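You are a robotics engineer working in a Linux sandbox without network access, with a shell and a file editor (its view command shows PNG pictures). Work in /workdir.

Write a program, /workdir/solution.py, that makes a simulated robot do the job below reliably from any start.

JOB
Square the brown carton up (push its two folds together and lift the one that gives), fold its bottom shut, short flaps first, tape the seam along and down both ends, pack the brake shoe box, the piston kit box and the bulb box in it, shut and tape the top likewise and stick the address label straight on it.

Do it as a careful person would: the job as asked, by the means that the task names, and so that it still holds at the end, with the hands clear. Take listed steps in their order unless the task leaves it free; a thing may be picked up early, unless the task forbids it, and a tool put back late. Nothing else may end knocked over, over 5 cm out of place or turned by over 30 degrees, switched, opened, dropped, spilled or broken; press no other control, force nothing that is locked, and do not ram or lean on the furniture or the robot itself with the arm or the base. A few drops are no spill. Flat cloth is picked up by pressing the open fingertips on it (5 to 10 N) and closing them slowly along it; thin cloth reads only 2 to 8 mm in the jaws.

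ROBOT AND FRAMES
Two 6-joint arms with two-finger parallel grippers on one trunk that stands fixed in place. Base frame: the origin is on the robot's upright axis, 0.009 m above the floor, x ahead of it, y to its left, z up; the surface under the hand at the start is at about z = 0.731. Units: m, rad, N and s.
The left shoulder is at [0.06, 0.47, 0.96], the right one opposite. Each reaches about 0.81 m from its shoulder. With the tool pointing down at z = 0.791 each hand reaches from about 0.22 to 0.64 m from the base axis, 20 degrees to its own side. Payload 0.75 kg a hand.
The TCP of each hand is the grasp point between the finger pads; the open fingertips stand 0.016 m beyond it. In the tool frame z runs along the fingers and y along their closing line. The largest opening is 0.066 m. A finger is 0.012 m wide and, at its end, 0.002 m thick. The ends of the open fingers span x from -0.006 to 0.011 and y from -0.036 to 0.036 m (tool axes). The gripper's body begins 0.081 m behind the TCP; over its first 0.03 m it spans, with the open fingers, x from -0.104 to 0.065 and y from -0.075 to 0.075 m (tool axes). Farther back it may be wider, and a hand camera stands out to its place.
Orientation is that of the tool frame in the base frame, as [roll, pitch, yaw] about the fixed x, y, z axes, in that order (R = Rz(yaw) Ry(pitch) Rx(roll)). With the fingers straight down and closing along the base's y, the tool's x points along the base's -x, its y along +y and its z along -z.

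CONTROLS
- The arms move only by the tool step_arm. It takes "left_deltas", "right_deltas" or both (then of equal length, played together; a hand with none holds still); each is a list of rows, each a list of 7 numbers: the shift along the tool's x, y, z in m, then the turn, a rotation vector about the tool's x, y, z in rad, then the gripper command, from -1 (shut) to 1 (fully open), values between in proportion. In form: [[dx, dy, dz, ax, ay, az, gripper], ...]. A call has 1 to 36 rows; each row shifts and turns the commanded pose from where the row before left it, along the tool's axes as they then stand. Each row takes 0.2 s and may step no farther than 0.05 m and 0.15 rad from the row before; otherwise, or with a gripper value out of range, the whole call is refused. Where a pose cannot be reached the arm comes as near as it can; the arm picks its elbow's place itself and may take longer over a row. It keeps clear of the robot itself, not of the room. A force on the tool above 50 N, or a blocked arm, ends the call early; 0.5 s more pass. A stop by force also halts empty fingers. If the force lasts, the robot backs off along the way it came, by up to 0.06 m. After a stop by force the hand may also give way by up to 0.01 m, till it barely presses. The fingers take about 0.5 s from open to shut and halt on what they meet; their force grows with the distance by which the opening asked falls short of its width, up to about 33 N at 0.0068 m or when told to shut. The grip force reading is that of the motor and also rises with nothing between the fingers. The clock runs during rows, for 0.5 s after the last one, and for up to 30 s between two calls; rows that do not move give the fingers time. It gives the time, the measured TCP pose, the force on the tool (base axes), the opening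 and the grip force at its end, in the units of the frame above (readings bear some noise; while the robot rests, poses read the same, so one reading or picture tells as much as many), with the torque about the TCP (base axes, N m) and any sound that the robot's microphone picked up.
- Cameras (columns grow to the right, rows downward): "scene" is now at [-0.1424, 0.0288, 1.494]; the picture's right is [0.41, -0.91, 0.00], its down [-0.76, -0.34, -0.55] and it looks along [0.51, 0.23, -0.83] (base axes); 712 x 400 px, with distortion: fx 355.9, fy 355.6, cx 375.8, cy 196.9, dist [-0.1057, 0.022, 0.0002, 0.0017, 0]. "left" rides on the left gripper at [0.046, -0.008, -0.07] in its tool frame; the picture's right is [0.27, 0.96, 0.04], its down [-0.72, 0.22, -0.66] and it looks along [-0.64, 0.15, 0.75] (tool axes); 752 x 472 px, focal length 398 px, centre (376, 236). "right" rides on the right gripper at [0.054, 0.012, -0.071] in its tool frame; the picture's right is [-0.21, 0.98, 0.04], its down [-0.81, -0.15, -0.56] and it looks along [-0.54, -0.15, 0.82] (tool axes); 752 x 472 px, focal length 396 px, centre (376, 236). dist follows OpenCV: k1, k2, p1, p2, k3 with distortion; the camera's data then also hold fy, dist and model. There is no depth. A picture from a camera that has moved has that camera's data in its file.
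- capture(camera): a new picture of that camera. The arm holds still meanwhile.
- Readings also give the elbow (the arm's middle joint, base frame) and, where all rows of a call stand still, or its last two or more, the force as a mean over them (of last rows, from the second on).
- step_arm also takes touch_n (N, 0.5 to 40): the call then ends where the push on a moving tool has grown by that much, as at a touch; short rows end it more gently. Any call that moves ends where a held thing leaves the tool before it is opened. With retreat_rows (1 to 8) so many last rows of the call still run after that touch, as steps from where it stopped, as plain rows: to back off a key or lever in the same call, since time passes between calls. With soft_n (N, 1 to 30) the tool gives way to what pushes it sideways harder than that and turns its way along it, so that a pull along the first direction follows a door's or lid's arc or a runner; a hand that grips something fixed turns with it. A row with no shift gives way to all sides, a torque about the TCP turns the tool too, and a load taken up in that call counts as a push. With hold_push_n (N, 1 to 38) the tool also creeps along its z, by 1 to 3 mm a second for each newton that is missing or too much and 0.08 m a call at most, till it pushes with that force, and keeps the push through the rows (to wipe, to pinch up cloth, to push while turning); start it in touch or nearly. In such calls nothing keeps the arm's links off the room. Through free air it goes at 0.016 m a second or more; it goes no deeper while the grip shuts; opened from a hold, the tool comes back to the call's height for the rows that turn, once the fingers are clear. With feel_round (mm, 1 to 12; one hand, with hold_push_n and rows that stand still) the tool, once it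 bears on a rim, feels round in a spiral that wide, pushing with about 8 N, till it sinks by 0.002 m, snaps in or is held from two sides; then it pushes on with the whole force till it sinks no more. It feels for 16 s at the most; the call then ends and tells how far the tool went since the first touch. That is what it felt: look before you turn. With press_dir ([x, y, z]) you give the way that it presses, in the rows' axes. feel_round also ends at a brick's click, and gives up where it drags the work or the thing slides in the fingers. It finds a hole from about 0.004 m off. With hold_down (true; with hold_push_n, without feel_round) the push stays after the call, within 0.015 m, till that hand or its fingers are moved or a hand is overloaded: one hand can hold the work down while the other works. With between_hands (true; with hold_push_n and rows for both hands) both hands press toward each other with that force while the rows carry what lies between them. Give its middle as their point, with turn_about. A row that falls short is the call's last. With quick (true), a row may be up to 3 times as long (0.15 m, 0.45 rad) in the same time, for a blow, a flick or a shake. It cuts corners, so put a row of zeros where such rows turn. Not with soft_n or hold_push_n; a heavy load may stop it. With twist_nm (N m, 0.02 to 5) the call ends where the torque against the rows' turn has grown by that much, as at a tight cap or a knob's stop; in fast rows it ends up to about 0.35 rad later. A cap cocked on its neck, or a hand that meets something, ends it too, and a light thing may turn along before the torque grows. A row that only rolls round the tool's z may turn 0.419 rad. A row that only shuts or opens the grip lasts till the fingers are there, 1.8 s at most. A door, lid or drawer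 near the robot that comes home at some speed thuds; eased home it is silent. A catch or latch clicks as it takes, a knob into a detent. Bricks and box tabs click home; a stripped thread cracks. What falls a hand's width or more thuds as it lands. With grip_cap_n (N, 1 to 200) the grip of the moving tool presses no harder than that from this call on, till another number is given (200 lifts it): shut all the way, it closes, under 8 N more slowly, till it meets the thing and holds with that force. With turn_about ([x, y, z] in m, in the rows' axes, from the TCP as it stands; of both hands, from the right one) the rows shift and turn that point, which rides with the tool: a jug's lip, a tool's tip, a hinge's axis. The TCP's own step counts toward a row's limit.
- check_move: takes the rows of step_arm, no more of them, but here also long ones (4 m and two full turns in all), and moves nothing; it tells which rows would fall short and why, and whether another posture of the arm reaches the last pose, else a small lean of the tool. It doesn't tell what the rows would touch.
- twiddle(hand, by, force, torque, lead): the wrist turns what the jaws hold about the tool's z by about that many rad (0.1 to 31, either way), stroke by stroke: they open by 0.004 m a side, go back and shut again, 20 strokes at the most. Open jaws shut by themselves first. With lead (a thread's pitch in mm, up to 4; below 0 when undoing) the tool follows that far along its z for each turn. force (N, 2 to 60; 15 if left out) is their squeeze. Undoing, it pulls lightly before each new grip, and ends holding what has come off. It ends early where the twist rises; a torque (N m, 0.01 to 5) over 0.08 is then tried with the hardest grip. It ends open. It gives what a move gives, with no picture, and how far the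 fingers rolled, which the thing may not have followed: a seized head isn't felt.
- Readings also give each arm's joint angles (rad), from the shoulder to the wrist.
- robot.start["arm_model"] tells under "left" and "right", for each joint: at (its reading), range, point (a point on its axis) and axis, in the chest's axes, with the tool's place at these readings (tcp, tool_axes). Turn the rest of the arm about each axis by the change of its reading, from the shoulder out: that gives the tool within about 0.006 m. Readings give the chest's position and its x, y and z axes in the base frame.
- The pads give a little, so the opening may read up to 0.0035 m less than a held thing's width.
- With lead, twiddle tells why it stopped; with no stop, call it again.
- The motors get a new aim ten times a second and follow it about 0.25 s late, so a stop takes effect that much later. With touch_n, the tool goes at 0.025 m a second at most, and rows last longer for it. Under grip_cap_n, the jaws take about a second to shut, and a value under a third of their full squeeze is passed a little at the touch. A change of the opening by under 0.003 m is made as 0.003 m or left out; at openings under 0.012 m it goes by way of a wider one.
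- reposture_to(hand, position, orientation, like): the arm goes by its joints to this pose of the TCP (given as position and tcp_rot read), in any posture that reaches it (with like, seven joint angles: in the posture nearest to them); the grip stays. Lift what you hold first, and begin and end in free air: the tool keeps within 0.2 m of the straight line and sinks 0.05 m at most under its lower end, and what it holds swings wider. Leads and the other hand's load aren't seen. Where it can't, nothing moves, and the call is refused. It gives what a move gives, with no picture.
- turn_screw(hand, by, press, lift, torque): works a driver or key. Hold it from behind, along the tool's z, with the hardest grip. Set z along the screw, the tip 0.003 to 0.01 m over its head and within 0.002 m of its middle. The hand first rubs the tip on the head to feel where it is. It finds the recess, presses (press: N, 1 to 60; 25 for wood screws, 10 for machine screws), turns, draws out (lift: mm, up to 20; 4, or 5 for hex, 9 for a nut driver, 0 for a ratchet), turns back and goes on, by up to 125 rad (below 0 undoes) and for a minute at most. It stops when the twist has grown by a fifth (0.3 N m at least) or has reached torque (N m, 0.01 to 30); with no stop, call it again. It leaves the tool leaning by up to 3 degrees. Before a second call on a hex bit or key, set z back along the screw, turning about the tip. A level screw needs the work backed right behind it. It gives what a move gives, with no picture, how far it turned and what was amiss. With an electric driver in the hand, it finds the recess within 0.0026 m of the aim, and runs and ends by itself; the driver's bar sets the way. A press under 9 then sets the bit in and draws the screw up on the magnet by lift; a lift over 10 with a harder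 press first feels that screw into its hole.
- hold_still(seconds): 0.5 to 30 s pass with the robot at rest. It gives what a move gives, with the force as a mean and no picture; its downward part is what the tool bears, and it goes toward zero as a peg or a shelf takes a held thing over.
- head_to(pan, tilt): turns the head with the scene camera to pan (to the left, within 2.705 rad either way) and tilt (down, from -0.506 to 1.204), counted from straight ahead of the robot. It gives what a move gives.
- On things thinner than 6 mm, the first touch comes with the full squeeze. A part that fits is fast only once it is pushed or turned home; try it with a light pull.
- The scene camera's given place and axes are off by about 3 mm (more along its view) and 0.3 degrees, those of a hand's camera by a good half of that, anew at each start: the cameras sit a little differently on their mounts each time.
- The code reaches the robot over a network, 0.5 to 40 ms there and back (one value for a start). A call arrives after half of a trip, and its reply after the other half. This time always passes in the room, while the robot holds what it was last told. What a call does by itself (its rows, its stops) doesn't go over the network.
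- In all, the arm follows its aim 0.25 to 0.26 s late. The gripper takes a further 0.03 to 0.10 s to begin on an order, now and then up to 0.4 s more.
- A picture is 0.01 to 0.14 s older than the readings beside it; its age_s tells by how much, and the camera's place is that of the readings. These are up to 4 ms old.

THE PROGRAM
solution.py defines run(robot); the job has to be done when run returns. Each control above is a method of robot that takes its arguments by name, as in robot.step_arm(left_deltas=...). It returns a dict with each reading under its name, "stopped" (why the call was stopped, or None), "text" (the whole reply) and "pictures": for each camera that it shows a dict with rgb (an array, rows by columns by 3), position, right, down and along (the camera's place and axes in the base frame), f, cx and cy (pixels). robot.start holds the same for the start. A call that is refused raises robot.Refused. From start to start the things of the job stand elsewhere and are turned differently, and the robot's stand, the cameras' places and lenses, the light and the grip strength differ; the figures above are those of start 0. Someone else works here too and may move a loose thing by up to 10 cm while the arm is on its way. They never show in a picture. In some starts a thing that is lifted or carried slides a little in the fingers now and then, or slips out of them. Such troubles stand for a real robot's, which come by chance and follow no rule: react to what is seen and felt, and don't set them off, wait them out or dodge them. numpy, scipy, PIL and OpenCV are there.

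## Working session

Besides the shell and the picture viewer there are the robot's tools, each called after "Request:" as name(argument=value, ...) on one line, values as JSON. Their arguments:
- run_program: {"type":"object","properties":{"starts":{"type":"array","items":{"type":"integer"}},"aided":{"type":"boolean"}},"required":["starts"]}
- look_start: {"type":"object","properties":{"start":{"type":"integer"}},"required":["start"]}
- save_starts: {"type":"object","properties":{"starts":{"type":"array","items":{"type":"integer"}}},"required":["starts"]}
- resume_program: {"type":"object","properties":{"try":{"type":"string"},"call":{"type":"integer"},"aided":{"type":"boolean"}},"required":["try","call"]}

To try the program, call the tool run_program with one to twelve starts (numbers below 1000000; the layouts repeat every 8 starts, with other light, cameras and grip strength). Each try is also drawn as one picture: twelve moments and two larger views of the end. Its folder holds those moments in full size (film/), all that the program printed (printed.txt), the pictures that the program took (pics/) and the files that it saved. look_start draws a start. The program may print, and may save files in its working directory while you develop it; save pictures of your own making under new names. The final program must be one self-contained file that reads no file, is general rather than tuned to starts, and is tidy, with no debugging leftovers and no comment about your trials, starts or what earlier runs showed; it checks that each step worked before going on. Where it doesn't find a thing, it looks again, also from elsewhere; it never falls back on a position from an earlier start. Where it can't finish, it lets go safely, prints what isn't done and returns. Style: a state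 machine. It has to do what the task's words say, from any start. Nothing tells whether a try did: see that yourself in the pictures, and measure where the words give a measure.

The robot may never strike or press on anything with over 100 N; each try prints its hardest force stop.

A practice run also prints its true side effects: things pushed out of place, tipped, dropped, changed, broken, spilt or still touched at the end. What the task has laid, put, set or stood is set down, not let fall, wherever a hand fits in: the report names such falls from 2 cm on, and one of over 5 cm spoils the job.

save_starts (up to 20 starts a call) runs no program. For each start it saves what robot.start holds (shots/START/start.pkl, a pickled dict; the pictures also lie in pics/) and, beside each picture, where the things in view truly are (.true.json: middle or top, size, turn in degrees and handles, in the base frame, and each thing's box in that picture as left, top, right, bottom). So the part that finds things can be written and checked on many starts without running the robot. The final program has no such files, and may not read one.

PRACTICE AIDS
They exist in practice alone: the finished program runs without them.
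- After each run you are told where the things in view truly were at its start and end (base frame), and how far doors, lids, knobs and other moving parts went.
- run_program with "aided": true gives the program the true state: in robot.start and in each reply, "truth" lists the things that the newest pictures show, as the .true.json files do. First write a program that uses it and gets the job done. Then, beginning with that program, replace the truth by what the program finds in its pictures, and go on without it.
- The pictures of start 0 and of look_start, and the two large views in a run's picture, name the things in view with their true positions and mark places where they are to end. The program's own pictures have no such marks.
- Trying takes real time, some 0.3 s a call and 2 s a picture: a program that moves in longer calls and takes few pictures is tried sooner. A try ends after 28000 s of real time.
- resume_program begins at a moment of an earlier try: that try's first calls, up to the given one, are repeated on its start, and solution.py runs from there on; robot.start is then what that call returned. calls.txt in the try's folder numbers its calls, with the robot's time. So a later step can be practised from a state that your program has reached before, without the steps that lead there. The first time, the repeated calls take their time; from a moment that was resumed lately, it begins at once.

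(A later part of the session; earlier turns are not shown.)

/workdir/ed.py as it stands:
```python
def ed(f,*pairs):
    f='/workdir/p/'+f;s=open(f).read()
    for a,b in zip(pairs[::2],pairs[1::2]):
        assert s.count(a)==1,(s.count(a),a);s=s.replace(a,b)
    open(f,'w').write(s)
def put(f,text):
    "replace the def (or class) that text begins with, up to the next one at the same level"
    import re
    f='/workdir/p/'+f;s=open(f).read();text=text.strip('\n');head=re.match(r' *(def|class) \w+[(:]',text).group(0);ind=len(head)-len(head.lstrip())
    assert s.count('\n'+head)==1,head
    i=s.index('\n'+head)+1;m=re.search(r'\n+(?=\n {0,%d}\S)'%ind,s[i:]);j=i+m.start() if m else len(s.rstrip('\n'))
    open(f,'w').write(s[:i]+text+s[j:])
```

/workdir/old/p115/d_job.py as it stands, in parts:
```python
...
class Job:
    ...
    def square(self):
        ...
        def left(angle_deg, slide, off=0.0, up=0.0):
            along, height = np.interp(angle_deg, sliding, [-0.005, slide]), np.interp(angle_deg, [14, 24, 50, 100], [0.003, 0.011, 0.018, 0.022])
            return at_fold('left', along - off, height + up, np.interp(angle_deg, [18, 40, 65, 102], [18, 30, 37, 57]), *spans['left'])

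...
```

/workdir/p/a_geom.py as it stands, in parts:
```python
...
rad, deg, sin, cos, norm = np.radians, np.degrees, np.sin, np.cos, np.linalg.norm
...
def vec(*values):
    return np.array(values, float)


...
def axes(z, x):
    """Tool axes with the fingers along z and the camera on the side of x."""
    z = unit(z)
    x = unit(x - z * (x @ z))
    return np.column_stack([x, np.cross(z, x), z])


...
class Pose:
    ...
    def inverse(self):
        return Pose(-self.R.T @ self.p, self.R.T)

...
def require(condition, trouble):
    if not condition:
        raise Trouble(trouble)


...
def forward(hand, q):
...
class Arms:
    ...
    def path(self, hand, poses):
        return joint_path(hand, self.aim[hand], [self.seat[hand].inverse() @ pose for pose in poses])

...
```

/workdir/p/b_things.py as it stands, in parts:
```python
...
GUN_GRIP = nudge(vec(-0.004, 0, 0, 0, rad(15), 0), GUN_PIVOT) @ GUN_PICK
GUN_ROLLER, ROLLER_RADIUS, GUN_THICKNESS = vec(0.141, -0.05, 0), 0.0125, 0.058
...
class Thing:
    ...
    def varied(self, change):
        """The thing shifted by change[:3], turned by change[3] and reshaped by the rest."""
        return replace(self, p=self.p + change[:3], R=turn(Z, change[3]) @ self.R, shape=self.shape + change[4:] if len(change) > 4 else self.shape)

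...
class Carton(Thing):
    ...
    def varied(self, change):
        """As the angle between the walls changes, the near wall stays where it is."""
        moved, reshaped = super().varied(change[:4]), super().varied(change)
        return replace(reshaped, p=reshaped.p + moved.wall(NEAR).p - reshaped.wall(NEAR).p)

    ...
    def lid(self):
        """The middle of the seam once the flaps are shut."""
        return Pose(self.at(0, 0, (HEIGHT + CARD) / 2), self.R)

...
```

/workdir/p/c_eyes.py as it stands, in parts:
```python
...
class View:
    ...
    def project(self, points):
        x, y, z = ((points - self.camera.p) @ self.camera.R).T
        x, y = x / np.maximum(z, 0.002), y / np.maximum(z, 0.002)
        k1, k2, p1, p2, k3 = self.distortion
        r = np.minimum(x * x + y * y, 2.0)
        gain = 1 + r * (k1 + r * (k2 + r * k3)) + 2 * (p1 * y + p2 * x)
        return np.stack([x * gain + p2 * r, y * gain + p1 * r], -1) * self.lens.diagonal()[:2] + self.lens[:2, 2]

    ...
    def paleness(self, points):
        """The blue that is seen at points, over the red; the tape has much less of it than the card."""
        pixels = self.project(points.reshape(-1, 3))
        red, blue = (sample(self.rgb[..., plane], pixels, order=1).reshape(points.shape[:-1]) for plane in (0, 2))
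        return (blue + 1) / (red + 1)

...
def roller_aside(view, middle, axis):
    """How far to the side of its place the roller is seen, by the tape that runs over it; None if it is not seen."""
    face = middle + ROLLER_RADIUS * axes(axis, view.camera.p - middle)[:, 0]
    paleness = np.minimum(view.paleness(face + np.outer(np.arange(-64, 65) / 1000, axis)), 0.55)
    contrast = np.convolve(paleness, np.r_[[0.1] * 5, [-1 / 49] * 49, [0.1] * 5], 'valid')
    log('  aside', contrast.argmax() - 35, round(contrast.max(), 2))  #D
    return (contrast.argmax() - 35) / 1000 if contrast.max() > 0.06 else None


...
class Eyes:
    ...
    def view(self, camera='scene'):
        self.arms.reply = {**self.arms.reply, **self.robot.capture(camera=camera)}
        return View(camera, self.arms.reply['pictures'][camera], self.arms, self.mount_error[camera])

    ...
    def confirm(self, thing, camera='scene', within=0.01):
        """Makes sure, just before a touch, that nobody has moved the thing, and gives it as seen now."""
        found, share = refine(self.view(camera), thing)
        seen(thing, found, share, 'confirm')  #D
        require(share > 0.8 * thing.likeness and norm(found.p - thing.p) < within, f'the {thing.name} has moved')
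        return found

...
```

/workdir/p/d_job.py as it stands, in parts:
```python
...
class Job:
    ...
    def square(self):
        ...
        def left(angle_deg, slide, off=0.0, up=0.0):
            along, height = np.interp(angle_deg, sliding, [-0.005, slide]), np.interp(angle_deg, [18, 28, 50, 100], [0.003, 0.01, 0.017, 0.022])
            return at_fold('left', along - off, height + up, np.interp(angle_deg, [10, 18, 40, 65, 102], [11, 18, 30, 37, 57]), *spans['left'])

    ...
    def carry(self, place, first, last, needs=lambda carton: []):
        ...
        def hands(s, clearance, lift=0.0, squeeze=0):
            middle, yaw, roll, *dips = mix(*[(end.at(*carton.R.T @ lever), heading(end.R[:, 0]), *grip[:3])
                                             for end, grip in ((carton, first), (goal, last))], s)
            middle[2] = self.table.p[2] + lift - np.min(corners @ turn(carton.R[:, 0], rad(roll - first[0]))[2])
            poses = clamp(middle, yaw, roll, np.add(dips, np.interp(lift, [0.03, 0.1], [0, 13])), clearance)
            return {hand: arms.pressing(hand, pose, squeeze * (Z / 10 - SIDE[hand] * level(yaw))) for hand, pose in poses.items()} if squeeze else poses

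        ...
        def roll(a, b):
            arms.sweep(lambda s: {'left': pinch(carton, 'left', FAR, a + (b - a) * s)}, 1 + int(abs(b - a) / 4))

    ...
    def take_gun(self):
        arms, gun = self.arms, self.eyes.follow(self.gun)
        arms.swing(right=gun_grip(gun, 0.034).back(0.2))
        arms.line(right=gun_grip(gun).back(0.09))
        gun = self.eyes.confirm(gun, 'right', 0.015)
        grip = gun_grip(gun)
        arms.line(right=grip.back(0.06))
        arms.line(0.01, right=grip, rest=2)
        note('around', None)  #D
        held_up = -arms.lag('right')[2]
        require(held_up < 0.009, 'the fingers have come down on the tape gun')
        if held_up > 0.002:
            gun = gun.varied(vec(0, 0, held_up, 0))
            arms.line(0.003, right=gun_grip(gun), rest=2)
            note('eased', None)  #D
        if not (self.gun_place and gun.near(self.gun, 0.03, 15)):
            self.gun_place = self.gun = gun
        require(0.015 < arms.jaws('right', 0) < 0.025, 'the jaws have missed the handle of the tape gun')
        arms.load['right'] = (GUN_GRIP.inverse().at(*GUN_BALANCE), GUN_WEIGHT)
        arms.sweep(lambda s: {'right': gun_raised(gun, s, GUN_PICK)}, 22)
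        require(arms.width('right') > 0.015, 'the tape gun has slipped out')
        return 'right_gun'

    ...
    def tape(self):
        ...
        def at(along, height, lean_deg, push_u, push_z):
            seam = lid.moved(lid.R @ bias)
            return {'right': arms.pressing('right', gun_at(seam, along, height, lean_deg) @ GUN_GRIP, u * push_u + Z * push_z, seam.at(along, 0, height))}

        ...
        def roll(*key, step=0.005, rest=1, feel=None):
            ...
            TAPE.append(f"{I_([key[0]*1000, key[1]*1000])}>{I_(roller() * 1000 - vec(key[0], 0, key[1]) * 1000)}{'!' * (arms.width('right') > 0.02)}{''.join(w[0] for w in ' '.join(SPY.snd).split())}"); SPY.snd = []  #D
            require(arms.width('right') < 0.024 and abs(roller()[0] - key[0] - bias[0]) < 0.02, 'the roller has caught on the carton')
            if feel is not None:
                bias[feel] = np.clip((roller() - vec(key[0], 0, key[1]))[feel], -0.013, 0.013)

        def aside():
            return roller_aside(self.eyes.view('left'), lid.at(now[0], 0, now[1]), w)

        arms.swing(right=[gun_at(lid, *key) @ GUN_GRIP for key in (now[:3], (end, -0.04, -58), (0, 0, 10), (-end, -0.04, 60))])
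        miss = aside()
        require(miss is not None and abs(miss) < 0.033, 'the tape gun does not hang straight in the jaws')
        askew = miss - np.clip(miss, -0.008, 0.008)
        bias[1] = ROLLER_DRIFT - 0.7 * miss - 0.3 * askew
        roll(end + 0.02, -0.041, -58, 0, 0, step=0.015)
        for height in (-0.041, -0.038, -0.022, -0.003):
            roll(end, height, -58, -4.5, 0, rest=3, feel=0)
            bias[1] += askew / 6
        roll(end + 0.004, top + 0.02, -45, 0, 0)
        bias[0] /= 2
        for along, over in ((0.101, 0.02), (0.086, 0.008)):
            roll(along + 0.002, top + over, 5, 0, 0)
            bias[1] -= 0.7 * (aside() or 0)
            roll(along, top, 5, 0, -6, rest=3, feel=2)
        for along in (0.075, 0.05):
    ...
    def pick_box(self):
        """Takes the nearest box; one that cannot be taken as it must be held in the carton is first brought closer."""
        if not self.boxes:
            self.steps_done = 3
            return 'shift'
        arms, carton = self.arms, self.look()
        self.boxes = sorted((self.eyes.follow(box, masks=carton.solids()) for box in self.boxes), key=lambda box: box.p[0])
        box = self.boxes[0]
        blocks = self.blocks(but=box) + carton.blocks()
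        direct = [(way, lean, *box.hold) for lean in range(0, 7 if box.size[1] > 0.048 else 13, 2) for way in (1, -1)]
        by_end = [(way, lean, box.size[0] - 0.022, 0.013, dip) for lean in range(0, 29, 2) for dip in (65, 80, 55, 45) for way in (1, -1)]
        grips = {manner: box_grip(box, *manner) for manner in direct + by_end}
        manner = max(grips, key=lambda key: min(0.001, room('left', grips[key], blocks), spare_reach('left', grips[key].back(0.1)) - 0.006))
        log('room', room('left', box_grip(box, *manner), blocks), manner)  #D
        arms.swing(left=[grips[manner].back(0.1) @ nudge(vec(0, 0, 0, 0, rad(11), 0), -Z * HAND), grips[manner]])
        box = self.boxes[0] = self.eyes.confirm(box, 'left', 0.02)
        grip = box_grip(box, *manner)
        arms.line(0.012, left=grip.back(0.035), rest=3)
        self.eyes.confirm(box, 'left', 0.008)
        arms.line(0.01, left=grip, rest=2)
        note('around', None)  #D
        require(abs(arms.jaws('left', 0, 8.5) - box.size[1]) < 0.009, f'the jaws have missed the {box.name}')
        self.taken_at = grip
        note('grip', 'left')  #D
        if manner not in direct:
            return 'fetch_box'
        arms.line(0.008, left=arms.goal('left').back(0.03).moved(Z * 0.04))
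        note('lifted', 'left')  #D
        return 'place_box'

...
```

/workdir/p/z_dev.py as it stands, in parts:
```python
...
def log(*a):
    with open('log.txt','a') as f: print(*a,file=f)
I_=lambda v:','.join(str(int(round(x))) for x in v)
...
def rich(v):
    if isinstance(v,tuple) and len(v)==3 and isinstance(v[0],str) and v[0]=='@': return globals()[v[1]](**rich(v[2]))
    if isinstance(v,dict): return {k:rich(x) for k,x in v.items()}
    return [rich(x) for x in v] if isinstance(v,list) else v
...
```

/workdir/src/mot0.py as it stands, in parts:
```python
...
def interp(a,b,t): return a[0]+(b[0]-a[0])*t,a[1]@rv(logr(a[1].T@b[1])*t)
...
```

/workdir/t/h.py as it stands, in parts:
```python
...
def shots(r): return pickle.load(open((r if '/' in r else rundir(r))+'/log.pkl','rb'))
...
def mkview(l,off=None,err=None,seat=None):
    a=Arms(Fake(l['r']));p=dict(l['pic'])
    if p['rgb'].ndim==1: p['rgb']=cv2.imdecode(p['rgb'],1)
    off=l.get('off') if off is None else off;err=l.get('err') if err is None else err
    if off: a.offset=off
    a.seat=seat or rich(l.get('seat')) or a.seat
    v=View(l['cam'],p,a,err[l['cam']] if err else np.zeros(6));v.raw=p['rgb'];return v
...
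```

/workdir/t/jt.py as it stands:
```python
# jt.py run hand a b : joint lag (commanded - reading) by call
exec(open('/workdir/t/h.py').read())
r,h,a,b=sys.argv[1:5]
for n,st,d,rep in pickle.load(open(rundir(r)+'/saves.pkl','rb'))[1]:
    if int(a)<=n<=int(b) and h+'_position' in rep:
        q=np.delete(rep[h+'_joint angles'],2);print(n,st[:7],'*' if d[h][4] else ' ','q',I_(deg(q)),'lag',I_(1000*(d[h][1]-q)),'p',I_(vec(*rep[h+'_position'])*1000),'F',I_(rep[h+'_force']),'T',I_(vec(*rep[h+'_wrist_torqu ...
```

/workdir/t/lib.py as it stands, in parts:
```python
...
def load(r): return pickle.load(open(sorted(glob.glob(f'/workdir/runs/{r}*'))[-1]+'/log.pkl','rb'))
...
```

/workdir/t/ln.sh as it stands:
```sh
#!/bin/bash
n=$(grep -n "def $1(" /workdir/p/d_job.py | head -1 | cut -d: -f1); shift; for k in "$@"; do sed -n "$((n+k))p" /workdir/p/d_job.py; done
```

View /workdir/t/a.png

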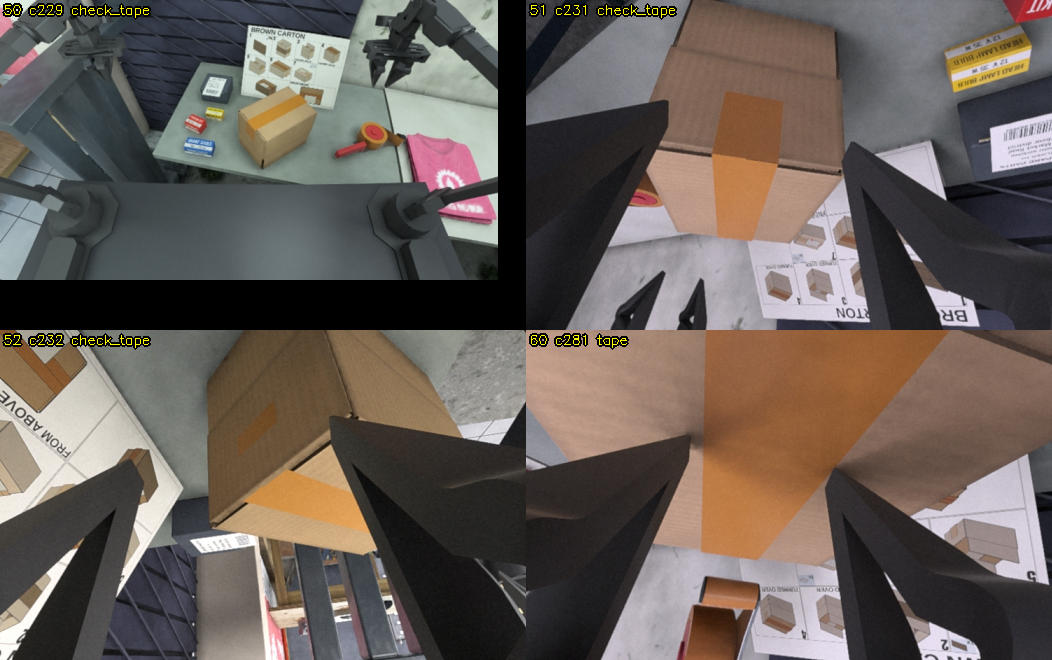

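```bash
cd /workdir && for d in runs/118* runs/115* runs/113*; do grep -h "^  roll 146" $d/log.txt | cut -d' ' -f4-9 | sed -E "s/1[2-4][0-9],-?[0-9]+>//g; s/^/$(basename $d | sed 's/_start/ /') /" | tr '\n' '|'; echo; done; python3 t/jt.py 118_start48 right 183 192; grep -n "def paleness" -A8 p/c_eyes.py; grep -h "aside" runs/118*/log.txt | awk '{printf "%s:%s ",$2,$3}' | cut -c1-900
```

```text
118 39 2,4,0 -3,0,-1 -4,2,-4r -5,1,-3r -5,1,-4r -5,2,1|118 39 -3,4,5 -8,1,-2 -8,3,-4r -9,4,-4 -9,3,-5r -10,4,0|
118 42 0,3,-3 -1,4,0r -2,4,-2 -5,4,-5 -6,4,-5r -6,4,3|118 42 0,3,-3 -3,2,0 -3,1,-3 -4,1,-6r -4,2,-5 -6,5,-2r|
118 43 1,6,-2 -4,5,0 -5,4,-1 -6,4,-4r -7,3,-7r -7,5,1|118 43 1,-1,-2 -4,-3,0 -5,-2,-2r -5,-2,-5r -6,-2,-6r -6,-2,-1|
118 44 1,3,-1 -3,1,-2 -4,2,-1r -6,0,-5r -6,1,-5r -6,3,-1|118 44 0,5,-3 -4,3,-1 -5,4,-1r -7,3,-4r -7,4,-6r -8,4,-1|
118 46 1,5,-1 -4,3,-1 -5,4,-1 -6,3,-5r -7,2,-7r -7,5,0|118 46 0,6,-2 -4,3,-2r -4,3,-3 -6,3,-6 -6,3,-6r -7,3,-1|
118 48 0,1,-1 -2,-1,-2 -5,-1,-2r -9,-1,-4 -11,-1,-5! -11,0,0|118 48 0,-1,-2 -8,-2,-2 -9,-1,-1 -12,-2,-4 -14,-2,-5 -14,-1,0|

115 32 0,2,-3 1,2,-2r 1,1,-3 0,0,-4 -1,2,-4r 2,3,-1|115 32 -1,6,-2 2,5,-2r 1,4,-3 -1,5,-4r -2,6,-6 -3,6,0r|
115 35 1,2,-1 -2,0,-1 -4,2,-2r -3,1,-5r -5,0,-6r -5,2,0|115 35 0,1,0 -3,1,0 -4,2,-1r -7,0,-4 -7,1,-6r -8,1,-1|

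115 38 0,2,-1 -4,1,1 -4,2,-2 -5,3,-4r -6,1,-6r -5,4,0|115 38 0,2,-2 -5,1,-1 -6,1,0r -7,1,-6 -7,2,-7r -6,2,0|

115 41 0,0,-3 -2,0,-1 -3,0,-2r -4,-1,-7r -4,-1,-5r -5,1,-2|115 41 -1,1,-1 -7,-2,-2 -9,0,-1r -11,0,-4 -11,0,-5r -12,1,-2|






183 tape * q 3,32,118,-25,-70,70 lag 16,-58,3,5,-8,29 p 597,-363,951 F 12,-2,-12 T -51,-14,6 w18.9 g22
184 tape * q 3,31,118,-24,-69,70 lag 14,-58,3,3,1,29 p 596,-362,954 F 11,-4,-13 T -34,-65,16 w19.2 g22
185 tape * q 4,28,119,-24,-67,70 lag 9,-57,-1,-6,3,48 p 594,-358,971 F 11,-2,-12 T -42,-73,-4 w19.9 g22
186 tape * q 4,25,119,-24,-64,71 lag 14,-59,0,0,-1,44 p 592,-356,989 F 10,-3,-13 T -41,-72,-2 w20.4 g22
187 tape * q 6,13,120,-25,-56,63 lag 2,-51,-21,0,-9,8 p 580,-341,1070 F -1,0,-13 T 0,-37,6 w19.8 g22
188 tape * q 31,-3,123,-11,-46,3 lag 5,-44,-2,7,-10,-16 p 469,-191,1163 F 9,5,-7 T 27,-20,9 w18.7 g22
190 tape * q 32,-1,125,-10,-50,1 lag 4,11,7,6,1,-6 p 464,-190,1148 F 3,2,10 T -8,28,-2 w18.7 g22
191 tape * q 34,-3,125,-7,-47,-1 lag 4,-42,-21,6,-11,-15 p 458,-179,1156 F 1,0,-11 T 11,7,1 w18.7 g22
60:    def paleness(self, points):
61-        """The blue that is seen at points, over the red; the tape has much less of it than the card."""
62-        pixels = self.project(points.reshape(-1, 3))
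63-        red, blue = (sample(self.rgb[..., plane], pixels, order=1).reshape(points.shape[:-1]) for plane in (0, 2))
64-        return (blue + 1) / (red + 1)
65-
66-    def outline(self, solids):
67-        """Spots on the solids' outline, as weights of their corners, with the outward normals in the picture."""
68-        corners = np.vstack(solids)
3:0.27 7:0.27 0:0.2 1:0.08 -2:0.11 2:0.11 0:0.25 3:0.28 0:0.2 -3:0.12 4:0.13 -2:0.14 0:0.19 10:0.25 0:0.21 -5:0.15 -4:0.16 -1:0.18 2:0.26 10:0.26 -1:0.21 -3:0.21 -3:0.2 -4:0.22 -1:0.1 5:0.2 0:0.22 2:0.02 -6:0.05 -6:0.06 8:0.19 6:0.17 1:0.21 3:0.06 -6:0.12 -1:0.05 3:0.2 5:0.27 2:0.12 1:0.1 1:0.14 2:0.14 -1:0.14 3:0.2 3:0.17 0:0.1 -3:0.13 0:0.13 0:0.19 5:0.27 1:0.25 -2:0.16 0:0.2 0:0.21 1:0.28 7:0.27 3:0.2 0:0.2 -1:0.21 0:0.22 6:0.1 4:0.07 3:0.04 1:0.03 -5:0.03 -3:0.03 8:0.0 7:0.2 4:0.18 1:0.07 -1:0.06 -4:0.06 -7:0.06 35:0.12 
```

```bash
cd /workdir && cat t/h.py | head -40; cat > /tmp/g.py <<'E'
exec(open('/workdir/t/h.py').read())
ims=[]
for r,idx in (('118_start48',(42,43,44,45,46,47,60,85)),('118_start43',(43,44,45,46,47,48,49,50))):
  S=pickle.load(open(glob.glob('/workdir/runs/'+r+'*')[0]+'/log.pkl','rb'))
  n=0
  for i,s in enumerate(S):
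    if s['tag']=='tape' and s['cam']=='left' and (n<7 or i==85):
        n+=1;v=mkview(s);J=rich(s['job']);lid=J['carton'].lid()
        P=rich(s['seat'])['right']@forward('right',np.delete(s['r']['right_joint angles'],2)+s['off']['right'])@GUN_GRIP.inverse()
        m=lid.at(*(lid.inverse()@P).at(*GUN_ROLLER)*(1,0,1));w=lid.R[:,1]
        face=m+ROLLER_RADIUS*axes(w,v.camera.p-m)[:,0];pts=face+np.outer(np.arange(-64,65,8)/1000,w)
        print(r[-2:],i,I_(100*v.paleness(pts)))
        im=cv2.imdecode(s['pic']['rgb'],1)[...,::-1].copy();px=v.project(pts);c=px[8].astype(int)
        for p in px[::2]: cv2.circle(im,tuple(map(int,p)),1,(0,255,0),-1)
        im=cv2.copyMakeBorder(im,200,200,200,200,0);ims.append(im[c[1]+130:c[1]+270,c[0]+70:c[0]+330])
ims+=[ims[0]*0]*(-len(ims)%4)
cv2.imwrite('/workdir/t/a.png',np.vstack([np.hstack(ims[i:i+4]) for i in range(0,len(ims),4)]))
E
python3 /tmp/g.py
```

```text
import sys,types,pickle,glob,json,time,os,numpy as np
m=types.ModuleType('sol');sys.modules['sol']=m
exec(compile(''.join(open(f).read() for f in sorted(glob.glob('/workdir/p/*.py'))),'s','exec'),m.__dict__);from sol import *
sys.path.insert(0,'/workdir/t');from mont import mont
class Fake:
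    def __init__(s,r): s.start=r
def rundir(r): return sorted(glob.glob('/workdir/runs/'+r+'*'))[-1]
def shots(r): return pickle.load(open((r if '/' in r else rundir(r))+'/log.pkl','rb'))
from scipy.optimize import least_squares
def mkview(l,off=None,err=None,seat=None):
    a=Arms(Fake(l['r']));p=dict(l['pic'])
    if p['rgb'].ndim==1: p['rgb']=cv2.imdecode(p['rgb'],1)
    off=l.get('off') if off is None else off;err=l.get('err') if err is None else err
    if off: a.offset=off
    a.seat=seat or rich(l.get('seat')) or a.seat
    v=View(l['cam'],p,a,err[l['cam']] if err else np.zeros(6));v.raw=p['rgb'];return v
def draw(v,*things,crop=None,s=1,reach=3):
    im=v.raw[...,::-1].copy();im[v.blind>0]=im[v.blind>0]*0.7+np.array([50,0,0]);im=cv2.resize(im,None,fx=s,fy=s,interpolation=cv2.INTER_CUBIC if s>1 else cv2.INTER_AREA)
    for t in things:
        W,N=v.outline(t.solids())
        for p in v.project(W@np.vstack(t.solids())): cv2.circle(im,tuple(np.int32((p+.5)*s)),1,(0,0,255),-1)
        for p in v.edges(t,reach).pixels: cv2.circle(im,tuple(np.int32((p+.5)*s)),1,(0,255,0),-1)
    if crop:
        c=np.int32(v.project(things[0].p)*s);w,h=np.int32(np.array(crop)*s);im=cv2.getRectSubPix(im,(int(w),int(h)),(float(c[0]),float(c[1])))
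    return im
def flat_truth(T):
    T={t['name'].replace('brown carton ',''):t for t in T} if isinstance(T,list) else T
    u=level(rad(T['brown carton']['yaw']));u*=-np.sign(u[1]);R=np.column_stack([u,Z,np.cross(u,Z)])
    return Carton(vec(*T['brown carton']['centre'])+R@(level(rad(2))*0.075+Y*0.002),R,rad([2,0,0,0,0,0]))
def diff(a,b,per=np.pi): return f"d({I_((a.p-b.p)*1000)}) {deg(wrap(heading(a.R[:,0])-heading(b.R[:,0]),per)):.1f}"
def final(r,i=-1):
    sv,tr=pickle.load(open(rundir(r)+'/saves.pkl','rb'));a,b,c,T=pickle.loads(sv[i][2]);return rich(a),rich(b),rich(c),T
def cal76(n):
    "views, carton, and truth moved into the calibrated frame"
    off,err,seat,c=pickle.load(open('/workdir/t/cal76.pkl','rb'))[n];c=rich(c);L=shots(f'076_start{n}');V=[mkview(l,off,err,rich(seat)) for l in L];T=final(f'076_start{n}')[3]
    for v,l in zip(V,L): v.tag=l['tag']
    T={**json.load(open('/workdir/t/extra.json'))[str(n)],**T};t=flat_truth(T);G=Pose(c.p,c.R)@Pose(t.p,t.R).inverse()
    return V,c,{k:G@Pose(vec(*x['centre']),turn(Z,rad(x['yaw']))) for k,x in T.items() if x.get('yaw') is not None and 'centre' in x},T
def wire(v,solids,im=None,col=(0,255,0)):
    im=v.raw[...,::-1].copy() if im is None else im
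48 43 99,102,101,101,101,102,45,42,43,44,43,44,96,101,86,87,88
48 44 99,87,102,101,102,102,49,50,48,47,51,54,103,94,89,101,103
48 45 97,100,88,100,101,50,50,48,49,50,51,109,103,101,102,102,103
48 46 104,106,88,102,103,51,52,49,47,49,53,103,103,103,103,104,111
48 47 98,98,88,101,61,50,47,46,43,45,77,103,103,103,103,104,109
48 48 83,95,101,79,61,48,46,44,43,44,105,103,104,103,103,104,103
48 60 102,102,102,102,102,103,107,57,59,59,57,55,54,87,88,87,89
48 85 102,101,101,102,102,103,103,102,102,78,44,43,43,49,49,46,97
43 48 94,97,96,98,97,55,51,48,42,39,35,73,96,97,97,97,97
43 49 82,82,85,97,97,97,37,33,32,28,26,27,98,97,98,97,98
43 50 85,81,83,94,97,59,37,34,34,32,30,47,97,98,99,97,97
43 51 80,79,80,98,99,43,41,40,38,37,36,91,97,98,97,98,97
43 52 84,84,82,90,98,37,39,36,38,38,40,98,98,96,97,97,98
43 53 83,86,79,80,62,39,39,41,42,43,59,62,60,62,61,65,96
43 105 87,96,94,95,95,96,49,39,35,32,28,25,39,97,98,98,97
```

View /workdir/t/a.png

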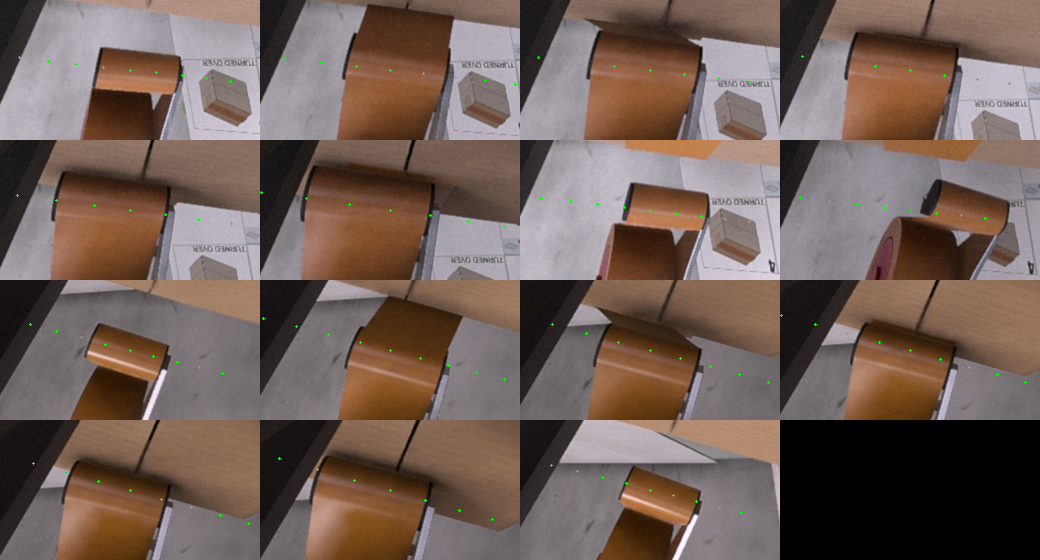

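```bash
cd /workdir && cat > /tmp/e.py <<'E'
from ed import *
ed('c_eyes.py',"""    paleness = np.minimum(view.paleness(face + np.outer(np.arange(-64, 65) / 1000, axis)), 0.55)
    contrast = np.convolve(paleness, np.r_[[0.1] * 5, [-1 / 49] * 49, [0.1] * 5], 'valid')
""","""    paleness = view.paleness(face + np.outer(np.arange(-64, 65) / 1000, axis))
    paleness = np.clip(paleness / np.percentile(paleness, 22), 1, 1.5)
    contrast = np.convolve(paleness, np.r_[[0.1] * 5, [-1 / 49] * 49, [0.1] * 5], 'valid')
""","contrast.max() > 0.06","contrast.max() > 0.15")
ed('d_job.py',"(end, -0.04, -58)","(end, -0.04, -76)","roll(end + 0.02, -0.041, -58,","roll(end + 0.02, -0.041, -76,","roll(end, height, -58, -4.5,","roll(end, height, -76, -5,",
"""        if held_up > 0.002:
            gun = gun.varied(vec(0, 0, held_up, 0))""","""        if held_up > 0.002 or arms.reply['right_force'][2] > 14:
            gun = gun.varied(vec(0, 0, max(held_up, 0.002), 0))""")
E
python3 - < /tmp/e.py; cat > /tmp/g.py <<'E'
exec(open('/workdir/t/h.py').read())
o=[]
m.log=lambda *a:o.append(f'{a[1]}:{a[2]*100:.0f}')
for r in sorted(glob.glob('/workdir/runs/11[58]*')):
  o.clear()
  for i,s in enumerate(shots(r)):
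    if s['tag']=='tape' and s['cam']=='left':
        v=mkview(s);J=rich(s['job']);lid=J['carton'].lid()
        P=rich(s['seat'])['right']@forward('right',np.delete(s['r']['right_joint angles'],2)+s['off']['right'])@GUN_GRIP.inverse()
        roller_aside(v,lid.at(*(lid.inverse()@P).at(*GUN_ROLLER)*(1,0,1)),lid.R[:,1])
  old=[l.split()[1] for l in open(r+'/log.txt') if l.startswith('  aside')]
  if o: print(r[-2:],*[f'{a}/{b}' for a,b in zip(old,o)])
E
OPENBLAS_NUM_THREADS=1 python3 /tmp/g.py; sed -n 1,200p t/dry3.py | grep -n "confirm\|label\|aside\|reply\|force" | cut -c1-200
```

```text
32 2/2:47 5/4:45 -2/-2:43 -3/-3:44 -4/-3:45 -1/1:45 -2/-2:46 3/2:44 -4/-4:44 -2/-2:44 -2/-1:45 -1/-1:44
35 5/4:47 3/3:46 -1/-1:47 -2/-2:46 -5/-4:45 0/0:47 3/2:47 -2/-3:47 0/0:48 -2/-3:47 -2/-2:47 0/0:48
38 1/2:46 7/6:45 0/0:44 -3/-4:45 0/0:45 0/-1:45 3/2:45 3/5:44 4/4:44 -2/0:45 -1/0:45 -1/0:45
41 6/6:47 6/6:46 1/0:45 -1/-1:45 -2/-2:45 0/-2:45 5/5:46 5/4:47 0/0:45 -2/-2:46 0/1:47 -1/-1:45
39 3/3:46 7/6:46 0/1:46 1/-2:46 -2/-2:46 2/1:46 0/-1:46 3/3:46 0/0:46 -3/-2:47 4/2:48 -2/-1:46
42 0/-1:46 10/9:47 0/0:48 -5/-5:48 -4/-3:46 -1/-1:48 2/2:47 10/10:46 -1/-1:45 -3/-3:46 -3/-3:46 -4/-3:47
43 -1/-1:45 5/5:45 0/0:45 2/-2:47 -6/-5:47 -6/-8:46 8/8:44 6/8:41 1/3:40 3/-2:40 -6/-5:40 -1/-11:45
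44 3/3:46 5/6:44 2/1:44 1/0:44 1/0:44 2/-1:45 -1/-2:47 3/3:46 3/4:46 0/-1:46 -3/0:45 0/3:46
46 0/0:47 5/6:45 1/2:46 -2/-1:46 0/2:45 0/3:45 1/1:47 7/6:46 3/3:47 0/1:47 -1/1:46 0/0:46
48 6/5:48 4/4:46 3/-3:47 1/-4:47 -5/-9:47 -3/-8:46 8/11:47 7/6:47 4/4:47 1/1:47 -1/-2:47 -4/-4:47 -7/-6:46 35/35:37
6:m.roller_aside=lambda *a:0.0;m.label_hangs=lambda *a:True;m.search=lambda v,t,*a:t
18:    T['brown carton']['centre'][2]=z+0.002;lab=Label(*P('address label',FEEDER_HEIGHT,90));lf=Pose(*P('carton leaflet',0,90))
19:    return dict(carton=flat_truth(T),table=Pose(vec([.27,.22,.32,.22,.27,.32,.27,.27][n],0,z),lf.R),gun=Gun(*P('red tape gun',0.029)),label=lab,leaf=lf,
53:        obs+=[('feeder',b) for b in W['label'].blocks()[:1 if 'label' in st else 2]]+[(b.name[:3],b.solids()[0]) for b in (j.boxes[st in('pick_box','place_box','fetch_box'):] if j.table else W['box
87:def pressing(s,hand,pose,force,point=None):
88:    s.robot.say(hand[0]+'.reach',spare_reach(hand,_p(s,hand,pose,force,point))-0.01);return pose
92:    confirm=lambda s,t,*a,**k:t
98:    def find_rest(s,c): return [s.robot.W[k] for k in('table','gun','label')]+[list(s.robot.W['boxes'])]
```

```bash
cd /workdir && cat > /tmp/e.py <<'E'
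from ed import *
ed('c_eyes.py',"""    log('  aside', contrast.argmax() - 35, round(contrast.max(), 2))  #D
    return (contrast.argmax() - 35) / 1000 if""","""    aside = np.average(np.arange(-35, 36) / 1000, weights=np.maximum(contrast - contrast.max() + 0.1, 0))
    log('  aside', round(aside * 1000), round(contrast.max(), 2))  #D
    return aside if""")
ed('d_job.py',"""        self.eyes.confirm(box, 'left', 0.008)
""","""        require(abs((self.eyes.confirm(box, 'left', 0.02).p - box.p) @ box.R[:, 1]) < 0.007, f'the {box.name} has moved')
""")
E
python3 - < /tmp/e.py; export OPENBLAS_NUM_THREADS=1; python3 /tmp/g.py | tail -5; grep -n "right_gripper_width\|_gripper_width" t/dry3.py | cut -c1-220; sed -i "s/h+'_gripper_width':/h+'_force':[0,0,0],h+'_gripper_width':/" t/dry3.py; (timeout 560 python3 t/dry3.py 0 1 2 3 > /tmp/d1 2>&1 & timeout 560 python3 t/dry3.py 4 5 6 7 > /tmp/d2 2>&1; wait); cat /tmp/d1 /tmp/d2 | cut -c1-260 | head -70
```

```text
42 0/-1:46 10/9:47 0/0:48 -5/-5:48 -4/-3:46 -1/-1:48 2/2:47 10/11:46 -1/-1:45 -3/-2:46 -3/-3:46 -4/-3:47
43 -1/-1:45 5/5:45 0/1:45 2/-2:47 -6/-6:47 -6/-8:46 8/9:44 6/8:41 1/3:40 3/-2:40 -6/-4:40 -1/-12:45
44 3/3:46 5/6:44 2/2:44 1/-1:44 1/-1:44 2/0:45 -1/-1:47 3/3:46 3/3:46 0/-1:46 -3/-1:45 0/2:46
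46 0/0:47 5/5:45 1/1:46 -2/-1:46 0/1:45 0/2:45 1/1:47 7/6:46 3/2:47 0/0:47 -1/0:46 0/0:46
48 6/5:48 4/3:46 3/-2:47 1/-4:47 -5/-8:47 -3/-9:46 8/11:47 7/6:47 4/4:47 1/1:47 -1/-1:47 -4/-4:47 -7/-6:46 35/35:37
29:        for h in HANDS: r[h+'_joint angles']=list(np.insert(a.aim[h],2,0));r[h+'_gripper_width']=s.width(h)
usage: dry3.py [-h] [-s S] [-t T] [-v] [-x X] [-k] [L]
dry3.py: error: unrecognized arguments: 1 2 3
usage: dry3.py [-h] [-s S] [-t T] [-v] [-x X] [-k] [L]
dry3.py: error: unrecognized arguments: 5 6 7
```

```bash
cd /workdir && export OPENBLAS_NUM_THREADS=1; cat > /tmp/g2.py <<'E'
exec(open('/workdir/t/h.py').read())
ims=[]
for s in [s for s in shots('118_start43') if s['tag']=='tape' and s['cam']=='left'][-3:]:
        v=mkview(s);J=rich(s['job']);lid=J['carton'].lid()
        P=rich(s['seat'])['right']@forward('right',np.delete(s['r']['right_joint angles'],2)+s['off']['right'])@GUN_GRIP.inverse()
        m_=lid.at(*(lid.inverse()@P).at(*GUN_ROLLER)*(1,0,1));w=lid.R[:,1]
        face=m_+ROLLER_RADIUS*axes(w,v.camera.p-m_)[:,0];px=v.project(face+np.outer([-.024,0,.024],w));c=px[1].astype(int);im=v.raw[...,::-1].copy()
        for p in px: cv2.circle(im,tuple(map(int,p)),2,(0,255,0),-1)
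        im=cv2.copyMakeBorder(im,200,200,200,200,0);ims.append(im[c[1]+130:c[1]+270,c[0]+70:c[0]+330])
cv2.imwrite('/workdir/t/a.png',np.hstack(ims))
E
python3 /tmp/g2.py; (timeout 560 python3 t/dry3.py 0123 > /tmp/d1 2>&1 & timeout 560 python3 t/dry3.py 4567 > /tmp/d2 2>&1; wait); cat /tmp/d1 /tmp/d2 | cut -c1-400 | head -70
```

```text
L0 t=996 views 18 (395,-115,-62) (380,-53,-86) (300,-60,-80) (418,-130,-61)
  square: l.q2 4@59, r.f-gun 1@47, r.cam-gun 3@47, l.cam-bul 4@63
  take_gun: r.f-table -1@7
  right_gun: r.q5 6@8
  tape: r.GUN-l.rail 5@61, r.ROLLER-l.f 10@51, r.GUN-l.cam 6@57
  put_gun: r.f-table -2@6
  tip_over: r.q5 4@24, l.wrist-deck 9@24
  place_box^: l.BOX-flap 6@17, l.cam-flap 0@24, l.rail-flap 3@19, l.motor-flap -0@19, l.cam-wall 2@19, l.wrist-flap 8@19
  pick_box^: l.f-feeder 2@19
  shift^: r.q6 10@24, r.q2 10@34
  fold_far^: l.wrist-deck 7@22
  take_gun^: r.f-table -1@7
  right_gun^: r.q5 8@9
  tape^: r.GUN-leaf -2@31, r.rail-table 0@31, r.GUN-l.rail 5@61, r.ROLLER-l.f 10@51, r.GUN-l.cam 3@59, r.rail-deck 8@57
  lift_gun^: l.reach 9@7
  put_gun^: r.f-table -2@6
L1 t=1017 views 20 (409,-105,-59) (380,-80,-86) (333,-40,-90) (418,-100,-57)
  square: r.cam-gun 3@47, l.q6 -2@61, l.jump -12@64, r.reach 4@66
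  stand: r.rail-gun 5@33
  fold_near: r.f-flap 7@10
  take_gun: r.f-table -1@7
  right_gun: r.q5 6@8
  tape: r.GUN-l.rail 5@61, r.ROLLER-l.f 10@51, r.GUN-l.cam 6@57
  put_gun: r.f-table -2@6
  tip_over: r.q5 1@24
  pick_box^: l.f-pis 9@19, l.f-feeder 3@19
  place_box^: l.BOX-flap 6@17, l.cam-flap 0@19, l.rail-flap 3@24, l.cam-wall 3@19, l.motor-flap -0@19, l.wrist-flap 8@19
  shift^: r.q6 9@24, r.cam-gun -1@34, r.q2 8@34
  take_gun^: r.f-table -1@7
  right_gun^: r.q5 9@9
  tape^: r.rail-table 0@33, r.GUN-l.rail 5@61, r.ROLLER-l.f 10@51, r.GUN-l.cam 3@59
  put_gun^: r.q5 9@5, r.f-table -2@6
L2 t=1017 views 18 (395,-115,-62) (397,-80,-86) (367,-20,-90) (418,-130,-61)
  square: r.f-gun 4@47, r.cam-gun 3@47, l.cam-bra 8@63
  take_gun: r.f-table -1@7
  right_gun: r.q5 6@8
  tape: r.GUN-l.rail 5@61, r.ROLLER-l.f 10@51, r.GUN-l.cam 6@57
  put_gun: r.q5 8@5, r.reach 9@5, r.f-table -2@6
  tip_over: r.q5 4@24
  place_box^: l.BOX-flap 6@17, l.cam-flap 0@19, l.rail-flap 3@19, l.cam-wall 3@19, l.motor-flap 0@19, l.wrist-flap 9@19
  pick_box^: l.f-feeder 1@19, l.q2 5@19
  shift^: r.q2 10@34
  fold_far^: l.wrist-deck 7@22
  take_gun^: r.f-table -1@7
  right_gun^: r.q5 8@9
  tape^: r.rail-table 0@33, r.GUN-l.rail 5@61, r.ROLLER-l.f 10@51, r.GUN-l.cam 3@59, r.rail-deck 9@57
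  lift_gun^: l.reach 9@7
  put_gun^: r.q5 8@5, r.reach 9@5, r.f-table -2@6
L3 t=1005 views 20 (409,-105,-59) (397,-80,-86) (350,-40,-100) (412,-90,-57)
  square: r.reach 4@66
  stand: r.rail-gun 5@32
  fold_near: r.f-flap 8@10
  take_gun: r.f-table -1@7
  right_gun: r.q5 5@8
  tape: r.GUN-l.rail 5@61, r.ROLLER-l.f 10@51, r.GUN-l.cam 6@57
  put_gun: r.q6 7@6, r.q5 7@5, r.f-table -2@6
  tip_over: r.q5 2@24
  place_box^: l.BOX-flap 6@17, l.cam-flap 0@19, l.rail-flap 3@24, l.motor-flap 2@19, l.cam-wall 4@19, l.wrist-flap 10@19
  pick_box^: l.f-feeder 3@19
  shift^: r.q6 0@24, r.q2 7@34
  fold_far^: l.wrist-deck 2@22
  take_gun^: r.f-table -1@7, r.q6 9@19
  right_gun^: r.q6 9@4, r.q5 10@9
  tape^: r.rail-table 0@31, r.GUN-l.rail 5@61, r.ROLLER-l.f 10@51, r.GUN-l.cam 8@59
  put_gun^: r.q5 6@5, r.reach 9@5, r.f-table -2@6
L4 t=1016 views 16 (409,-105,-59) (380,-80,-86) (300,-60,-90) (418,-120,-59)
  square: r.f-gun -3@41, r.cam-gun 3@47, l.cam-bra 3@63
  fold_near: r.f-flap 7@10
  take_gun: r.f-table -1@7
  right_gun: r.q5 6@8
```

View /workdir/t/a.png

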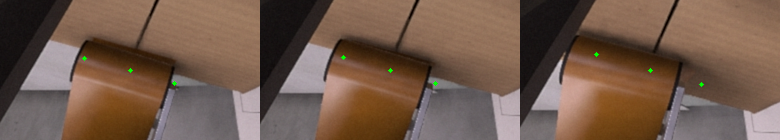

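```bash
cd /workdir && export OPENBLAS_NUM_THREADS=1; cat > /tmp/e.py <<'E'
from ed import *
ed('d_job.py',"(end, -0.04, -76)","(end, -0.04, -70)","roll(end + 0.02, -0.041, -76,","roll(end + 0.02, -0.041, -67,",
"roll(end, height, -76, -5,","roll(end, height, np.interp(lid.p[2] + height - self.table.p[2], [0.064, 0.095], [-68, -76]), -5,")
E
python3 - < /tmp/e.py; grep -n "\.q" t/dry3.py | cut -c1-250; grep -h "^L\|label\|tip_over" /tmp/d2 | cut -c1-200; (timeout 560 python3 t/dry3.py 04 -s tape > /tmp/d1 2>&1 & timeout 560 python3 t/dry3.py 67 -s tape > /tmp/d2 2>&1; wait); grep -h "^L\|tape^" /tmp/d1 /tmp/d2 | cut -c1-200
```

```text
24:        s.start=pickle.load(open(f'/workdir/shots/{n}/start.pkl','rb'));s.W=layout(n);s.q={h:np.delete(s.start[h+'_joint angles'],2) for h in HANDS};s.g={h:WIDE for h in HANDS};s.cmd={h:forward(h,s.q[h]) for h in HANDS};s.worst={};s.t=0;s.held={}
39:        P=forward(h,s.q[h]);g=s.width(h);out=[(n,P.p+(V+Y*g/2*k)@P.R.T) for n,V,k in zip(NAMES,HS,(-1,1,0,0,0,0))];st=s.job.state
40:        fa=arm_solids(h,s.q[h],g)[6];out.append(('arm',np.vstack([fa[::2]+(fa[1::2]-fa[::2])*t for t in np.linspace(0,0.92,12)])))
68:            d,i=tr.query(V,distance_upper_bound=0.05)
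74:                r=np.array(k[h+'_deltas'][i]);P=s.cmd[h];P=s.cmd[h]=Pose(P.at(*r[:3]),P.R@from_rotvec(r[3:6]));q=joint_path(h,s.q[h],[P])[0];assert abs(r[6])<=1
77:                    s.say(h[0]+'.q%d'%(1+np.minimum(q-JOINT_LOW,JOINT_HIGH-q).argmin()),deg(joint_room(q))/1000);s.say(h[0]+'.jump',(0.45-np.abs(q-s.q[h]).max())/10)
78:                s.q[h]=q;s.g[h]=0.033*(r[6]+1)
80:        if A.v and (not A.s or s.job.state in A.s): print(s.job.state,*[f'{h[0]} {I_(deg(s.q[h]))}' for h in hs])
83:        s.q[hand]=np.delete(like,2);s.cmd[hand]=forward(hand,s.q[hand]);return s.rep()
L4 t=1016 views 16 (409,-105,-59) (380,-80,-86) (300,-60,-90) (418,-120,-59)
  tip_over: r.q5 1@24
L5 t=1042 views 18 (409,-105,-59) (380,-80,-86) (367,-40,-90) (418,-110,-57)
  tip_over: r.q5 1@24
L6 t=65 views 16 
L7 t=1010 views 16 (395,-115,-62) (380,-80,-86) (300,-80,-90) (418,-130,-61)
  tip_over: r.q5 4@24
L0 t=995 views 18 (395,-115,-62) (380,-53,-86) (300,-60,-80) (418,-130,-61)
  tape^: r.GUN-leaf 2@31, r.GUN-l.rail 5@61, r.ROLLER-l.f 10@51, r.GUN-l.cam 3@59, r.rail-deck 8@57
L4 t=1015 views 16 (409,-105,-59) (380,-80,-86) (300,-60,-90) (418,-120,-59)
  tape^: r.GUN-leaf 4@31, r.GUN-l.rail 5@61, r.ROLLER-l.f 10@51, r.GUN-l.cam 5@59, r.rail-deck 9@57
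L6 t=65 views 16 
L7 t=1008 views 16 (395,-115,-62) (380,-80,-86) (300,-80,-90) (418,-130,-61)
  tape^: r.GUN-leaf -2@31, r.GUN-l.rail 5@61, r.ROLLER-l.f 10@51, r.GUN-l.cam 3@59, r.rail-deck 9@57
```

```bash
cd /workdir && export OPENBLAS_NUM_THREADS=1; grep -A6 "^L6" /tmp/d2 | cut -c1-200 | head; grep -B6 "^L6" /tmp/d2 | cut -c1-200; grep -n "leaf" t/dry3.py | cut -c1-330 | tail -2; grep -n "class Gun" -A14 p/b_things.py; grep -n "^GUN" p/b_things.py; grep -ho "carton leaflet middle \[[^]]*\], turned [-0-9.]*" runs/*/*.txt 2>/dev/null | sort | uniq | head; python3 - <<'E'
import json,glob
for f in sorted(glob.glob('shots/*/pics/*scene.true.json')+glob.glob('shots/*/*scene.true.json')):
    d=json.load(open(f));d=d if isinstance(d,list) else d.get('things',d)
    for t in d:
        if 'leaflet' in t['name']: print(f.split('/')[1],t['centre'],t.get('yaw'),t.get('size'),end=' | ')
E
```

```text
L6 t=65 views 16 
  square: the left hand cannot reach that far 0 [39]
L7 t=1008 views 16 (395,-115,-62) (380,-80,-86) (300,-80,-90) (418,-130,-61)
  square: l.reach -2@50
  tape: r.GUN-l.rail 5@61, r.ROLLER-l.f 10@51, r.GUN-l.cam 6@57
  tape^: r.GUN-leaf -2@31, r.GUN-l.rail 5@61, r.ROLLER-l.f 10@51, r.GUN-l.cam 3@59, r.rail-deck 9@57
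L6 t=65 views 16 
51:        P={h:s.pts(h) for h in HANDS};lf=W['leaf']
52:        obs=[('leaf',solid(Pose(lf.at(-0.096,0,0),lf.R@turn(Y,rad(36))),Z*0.163,(0.004,0.42,0.327))),('deck',solid(O,(-0.13,0,0.54),(0.6,1.2,0.6))),('table',solid(W['table'],(0.3,0,-0.1),(0.6,2,0.2))),('fence',solid(lf,(-0.3,0.73,0.1),(0.8,0.2,0.54)))]
181:class Gun(Thing):
182-    """Lies on its side, with x from the handle toward the roller."""
183-    name: str = 'tape gun'
184-    colour, likeness, turn_deg = ORANGE, 0.65, 180
185-
186-    def solids(self):
187-        return [solid(self, (-0.088, -0.017, 0), 1, HANDLE), solid(self, (0.036, 0.0105, 0.001), (0.107, 0.107, 0.048), DRUM)]
188-
189-    def blocks(self):
190-        parts = (-0.088, -0.017, 0.13, 0.022), (0.036, 0.01, 0.106, 0.07), (0.036, 0.01, 0.07, 0.106), (0.11, -0.03, 0.085, 0.065)
191-        return [solid(self, (x, y, 0), (length, width, GUN_THICKNESS)) for x, y, length, width in parts]
192-
193-
194-def swivel(angle):
195-    return nudge(vec(0, 0, 0, 0, angle, 0), GUN_PIVOT)
7:GUN_PIVOT, GUN_PICK = vec(-0.069, -0.017, 0), Pose(vec(-0.072, -0.017, -0.014), np.diag([1.0, -1, -1]))
8:GUN_GRIP = nudge(vec(-0.004, 0, 0, 0, rad(15), 0), GUN_PIVOT) @ GUN_PICK
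9:GUN_ROLLER, ROLLER_RADIUS, GUN_THICKNESS = vec(0.141, -0.05, 0), 0.0125, 0.058
10:GUN_BALANCE, GUN_WEIGHT = vec(0.035, 0.01, 0), 3.5
1 [0.689, -0.02, 0.881] -89.0 [0.42, 0.193, 0.265] | 11 [0.701, -0.019, 0.866] -90.0 [0.42, 0.193, 0.265] | 13 [0.795, -0.138, 0.879] -98.0 [0.42, 0.193, 0.265] | 15 [0.716, -0.246, 0.866] -104.0 [0.42, 0.193, 0.265] | 4 [0.744, -0.191, 0.878] -105.0 [0.42, 0.193, 0.265] | 6 [0.716, -0.252, 0.868] -105.0 [0.42, 0.193, 0.265] | 7 [0.716, -0.246, 0.866] -104.0 [0.42, 0.193, 0.265] | 8 [0.722, -0.213, 0.864] -102.0 [0.42, 0.193, 0.265] | 9 [0.689, -0.02, 0.881] -89.0 [0.42, 0.193, 0.265] | 
```

```bash
cd /workdir && export OPENBLAS_NUM_THREADS=1; cat > /tmp/e.py <<'E'
from ed import *
ed('d_job.py',"[10, 18, 40, 65, 102], [11, 18, 30, 37, 57]","[18, 40, 65, 102], [18, 30, 37, 57]","np.interp(lift, [0.03, 0.1], [0, 13]))","np.interp(lift, [0.03, 0.1], [0, 13]) * cos(rad(roll)))")
E
python3 - < /tmp/e.py; cat > t/mv.py <<'E'
exec(open('/workdir/t/h.py').read())
for r in sorted(sum((glob.glob(f'/workdir/runs/{a}*') for a in sys.argv[1:]),[])):
  if not os.path.exists(r+'/log.pkl'): continue
  last={};o=[]
  for i,s in enumerate(shots(r)):
    st=s['job']['state']
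    for t in s['truth'] or []:
        n=t['name']
        if n in('brown carton','red tape gun','label feeder','carton leaflet') or n.endswith('box'):
            c=vec(*t['centre'])
            if n in last and 0.022<norm(c-last[n][0])<0.13 and abs(c[2]-last[n][0][2])<0.004:
                if not(n=='brown carton' and st not in('survey',) and (last[n][1] in('square','stand','shift','tip_over','set_upright'))) and not('gun' in n and last[n][1] in('take_gun','tape','right_gun','put_gun')) and last[n][1] not in('pick_box','place_box','shift'): o.append(f"{n[:5]}[{i}]{last[n][1]}>{st}({I_((c-last[n][0])[:2]*1000)})")
            last[n]=(c,st)
  print(r.split('/')[-1][:3],r.split('start')[-1],*o,end=' | ')
E
python3 t/mv.py 107 108 109 113 115 118
```

```text
107 25 | 107 27 brown[72]tape>tape(23,-11) | 107 29 | 107 30 | 108 27 | 109 27 brown[6]tape>tape(36,-17) | 113 30 brown[27]survey>square(-7,54) | 113 31 brown[24]survey>square(-7,-26) red t[24]square>square(4,-23) | 113 32 | 113 34 | 113 35 | 113 36 brown[45]tape>check_place(-50,93) brake[45]tape>check_place(0,43) | 115 32 brown[24]survey>square(-17,-46) | 115 35 | 115 37 | 115 38 | 115 39 | 115 41 | 118 37 | 118 39 brown[24]survey>square(-15,-66) red t[24]square>square(4,-24) | 118 42 | 118 43 | 118 44 | 118 46 | 118 48 brown[26]survey>square(-18,-74) | 118 49 | 
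```

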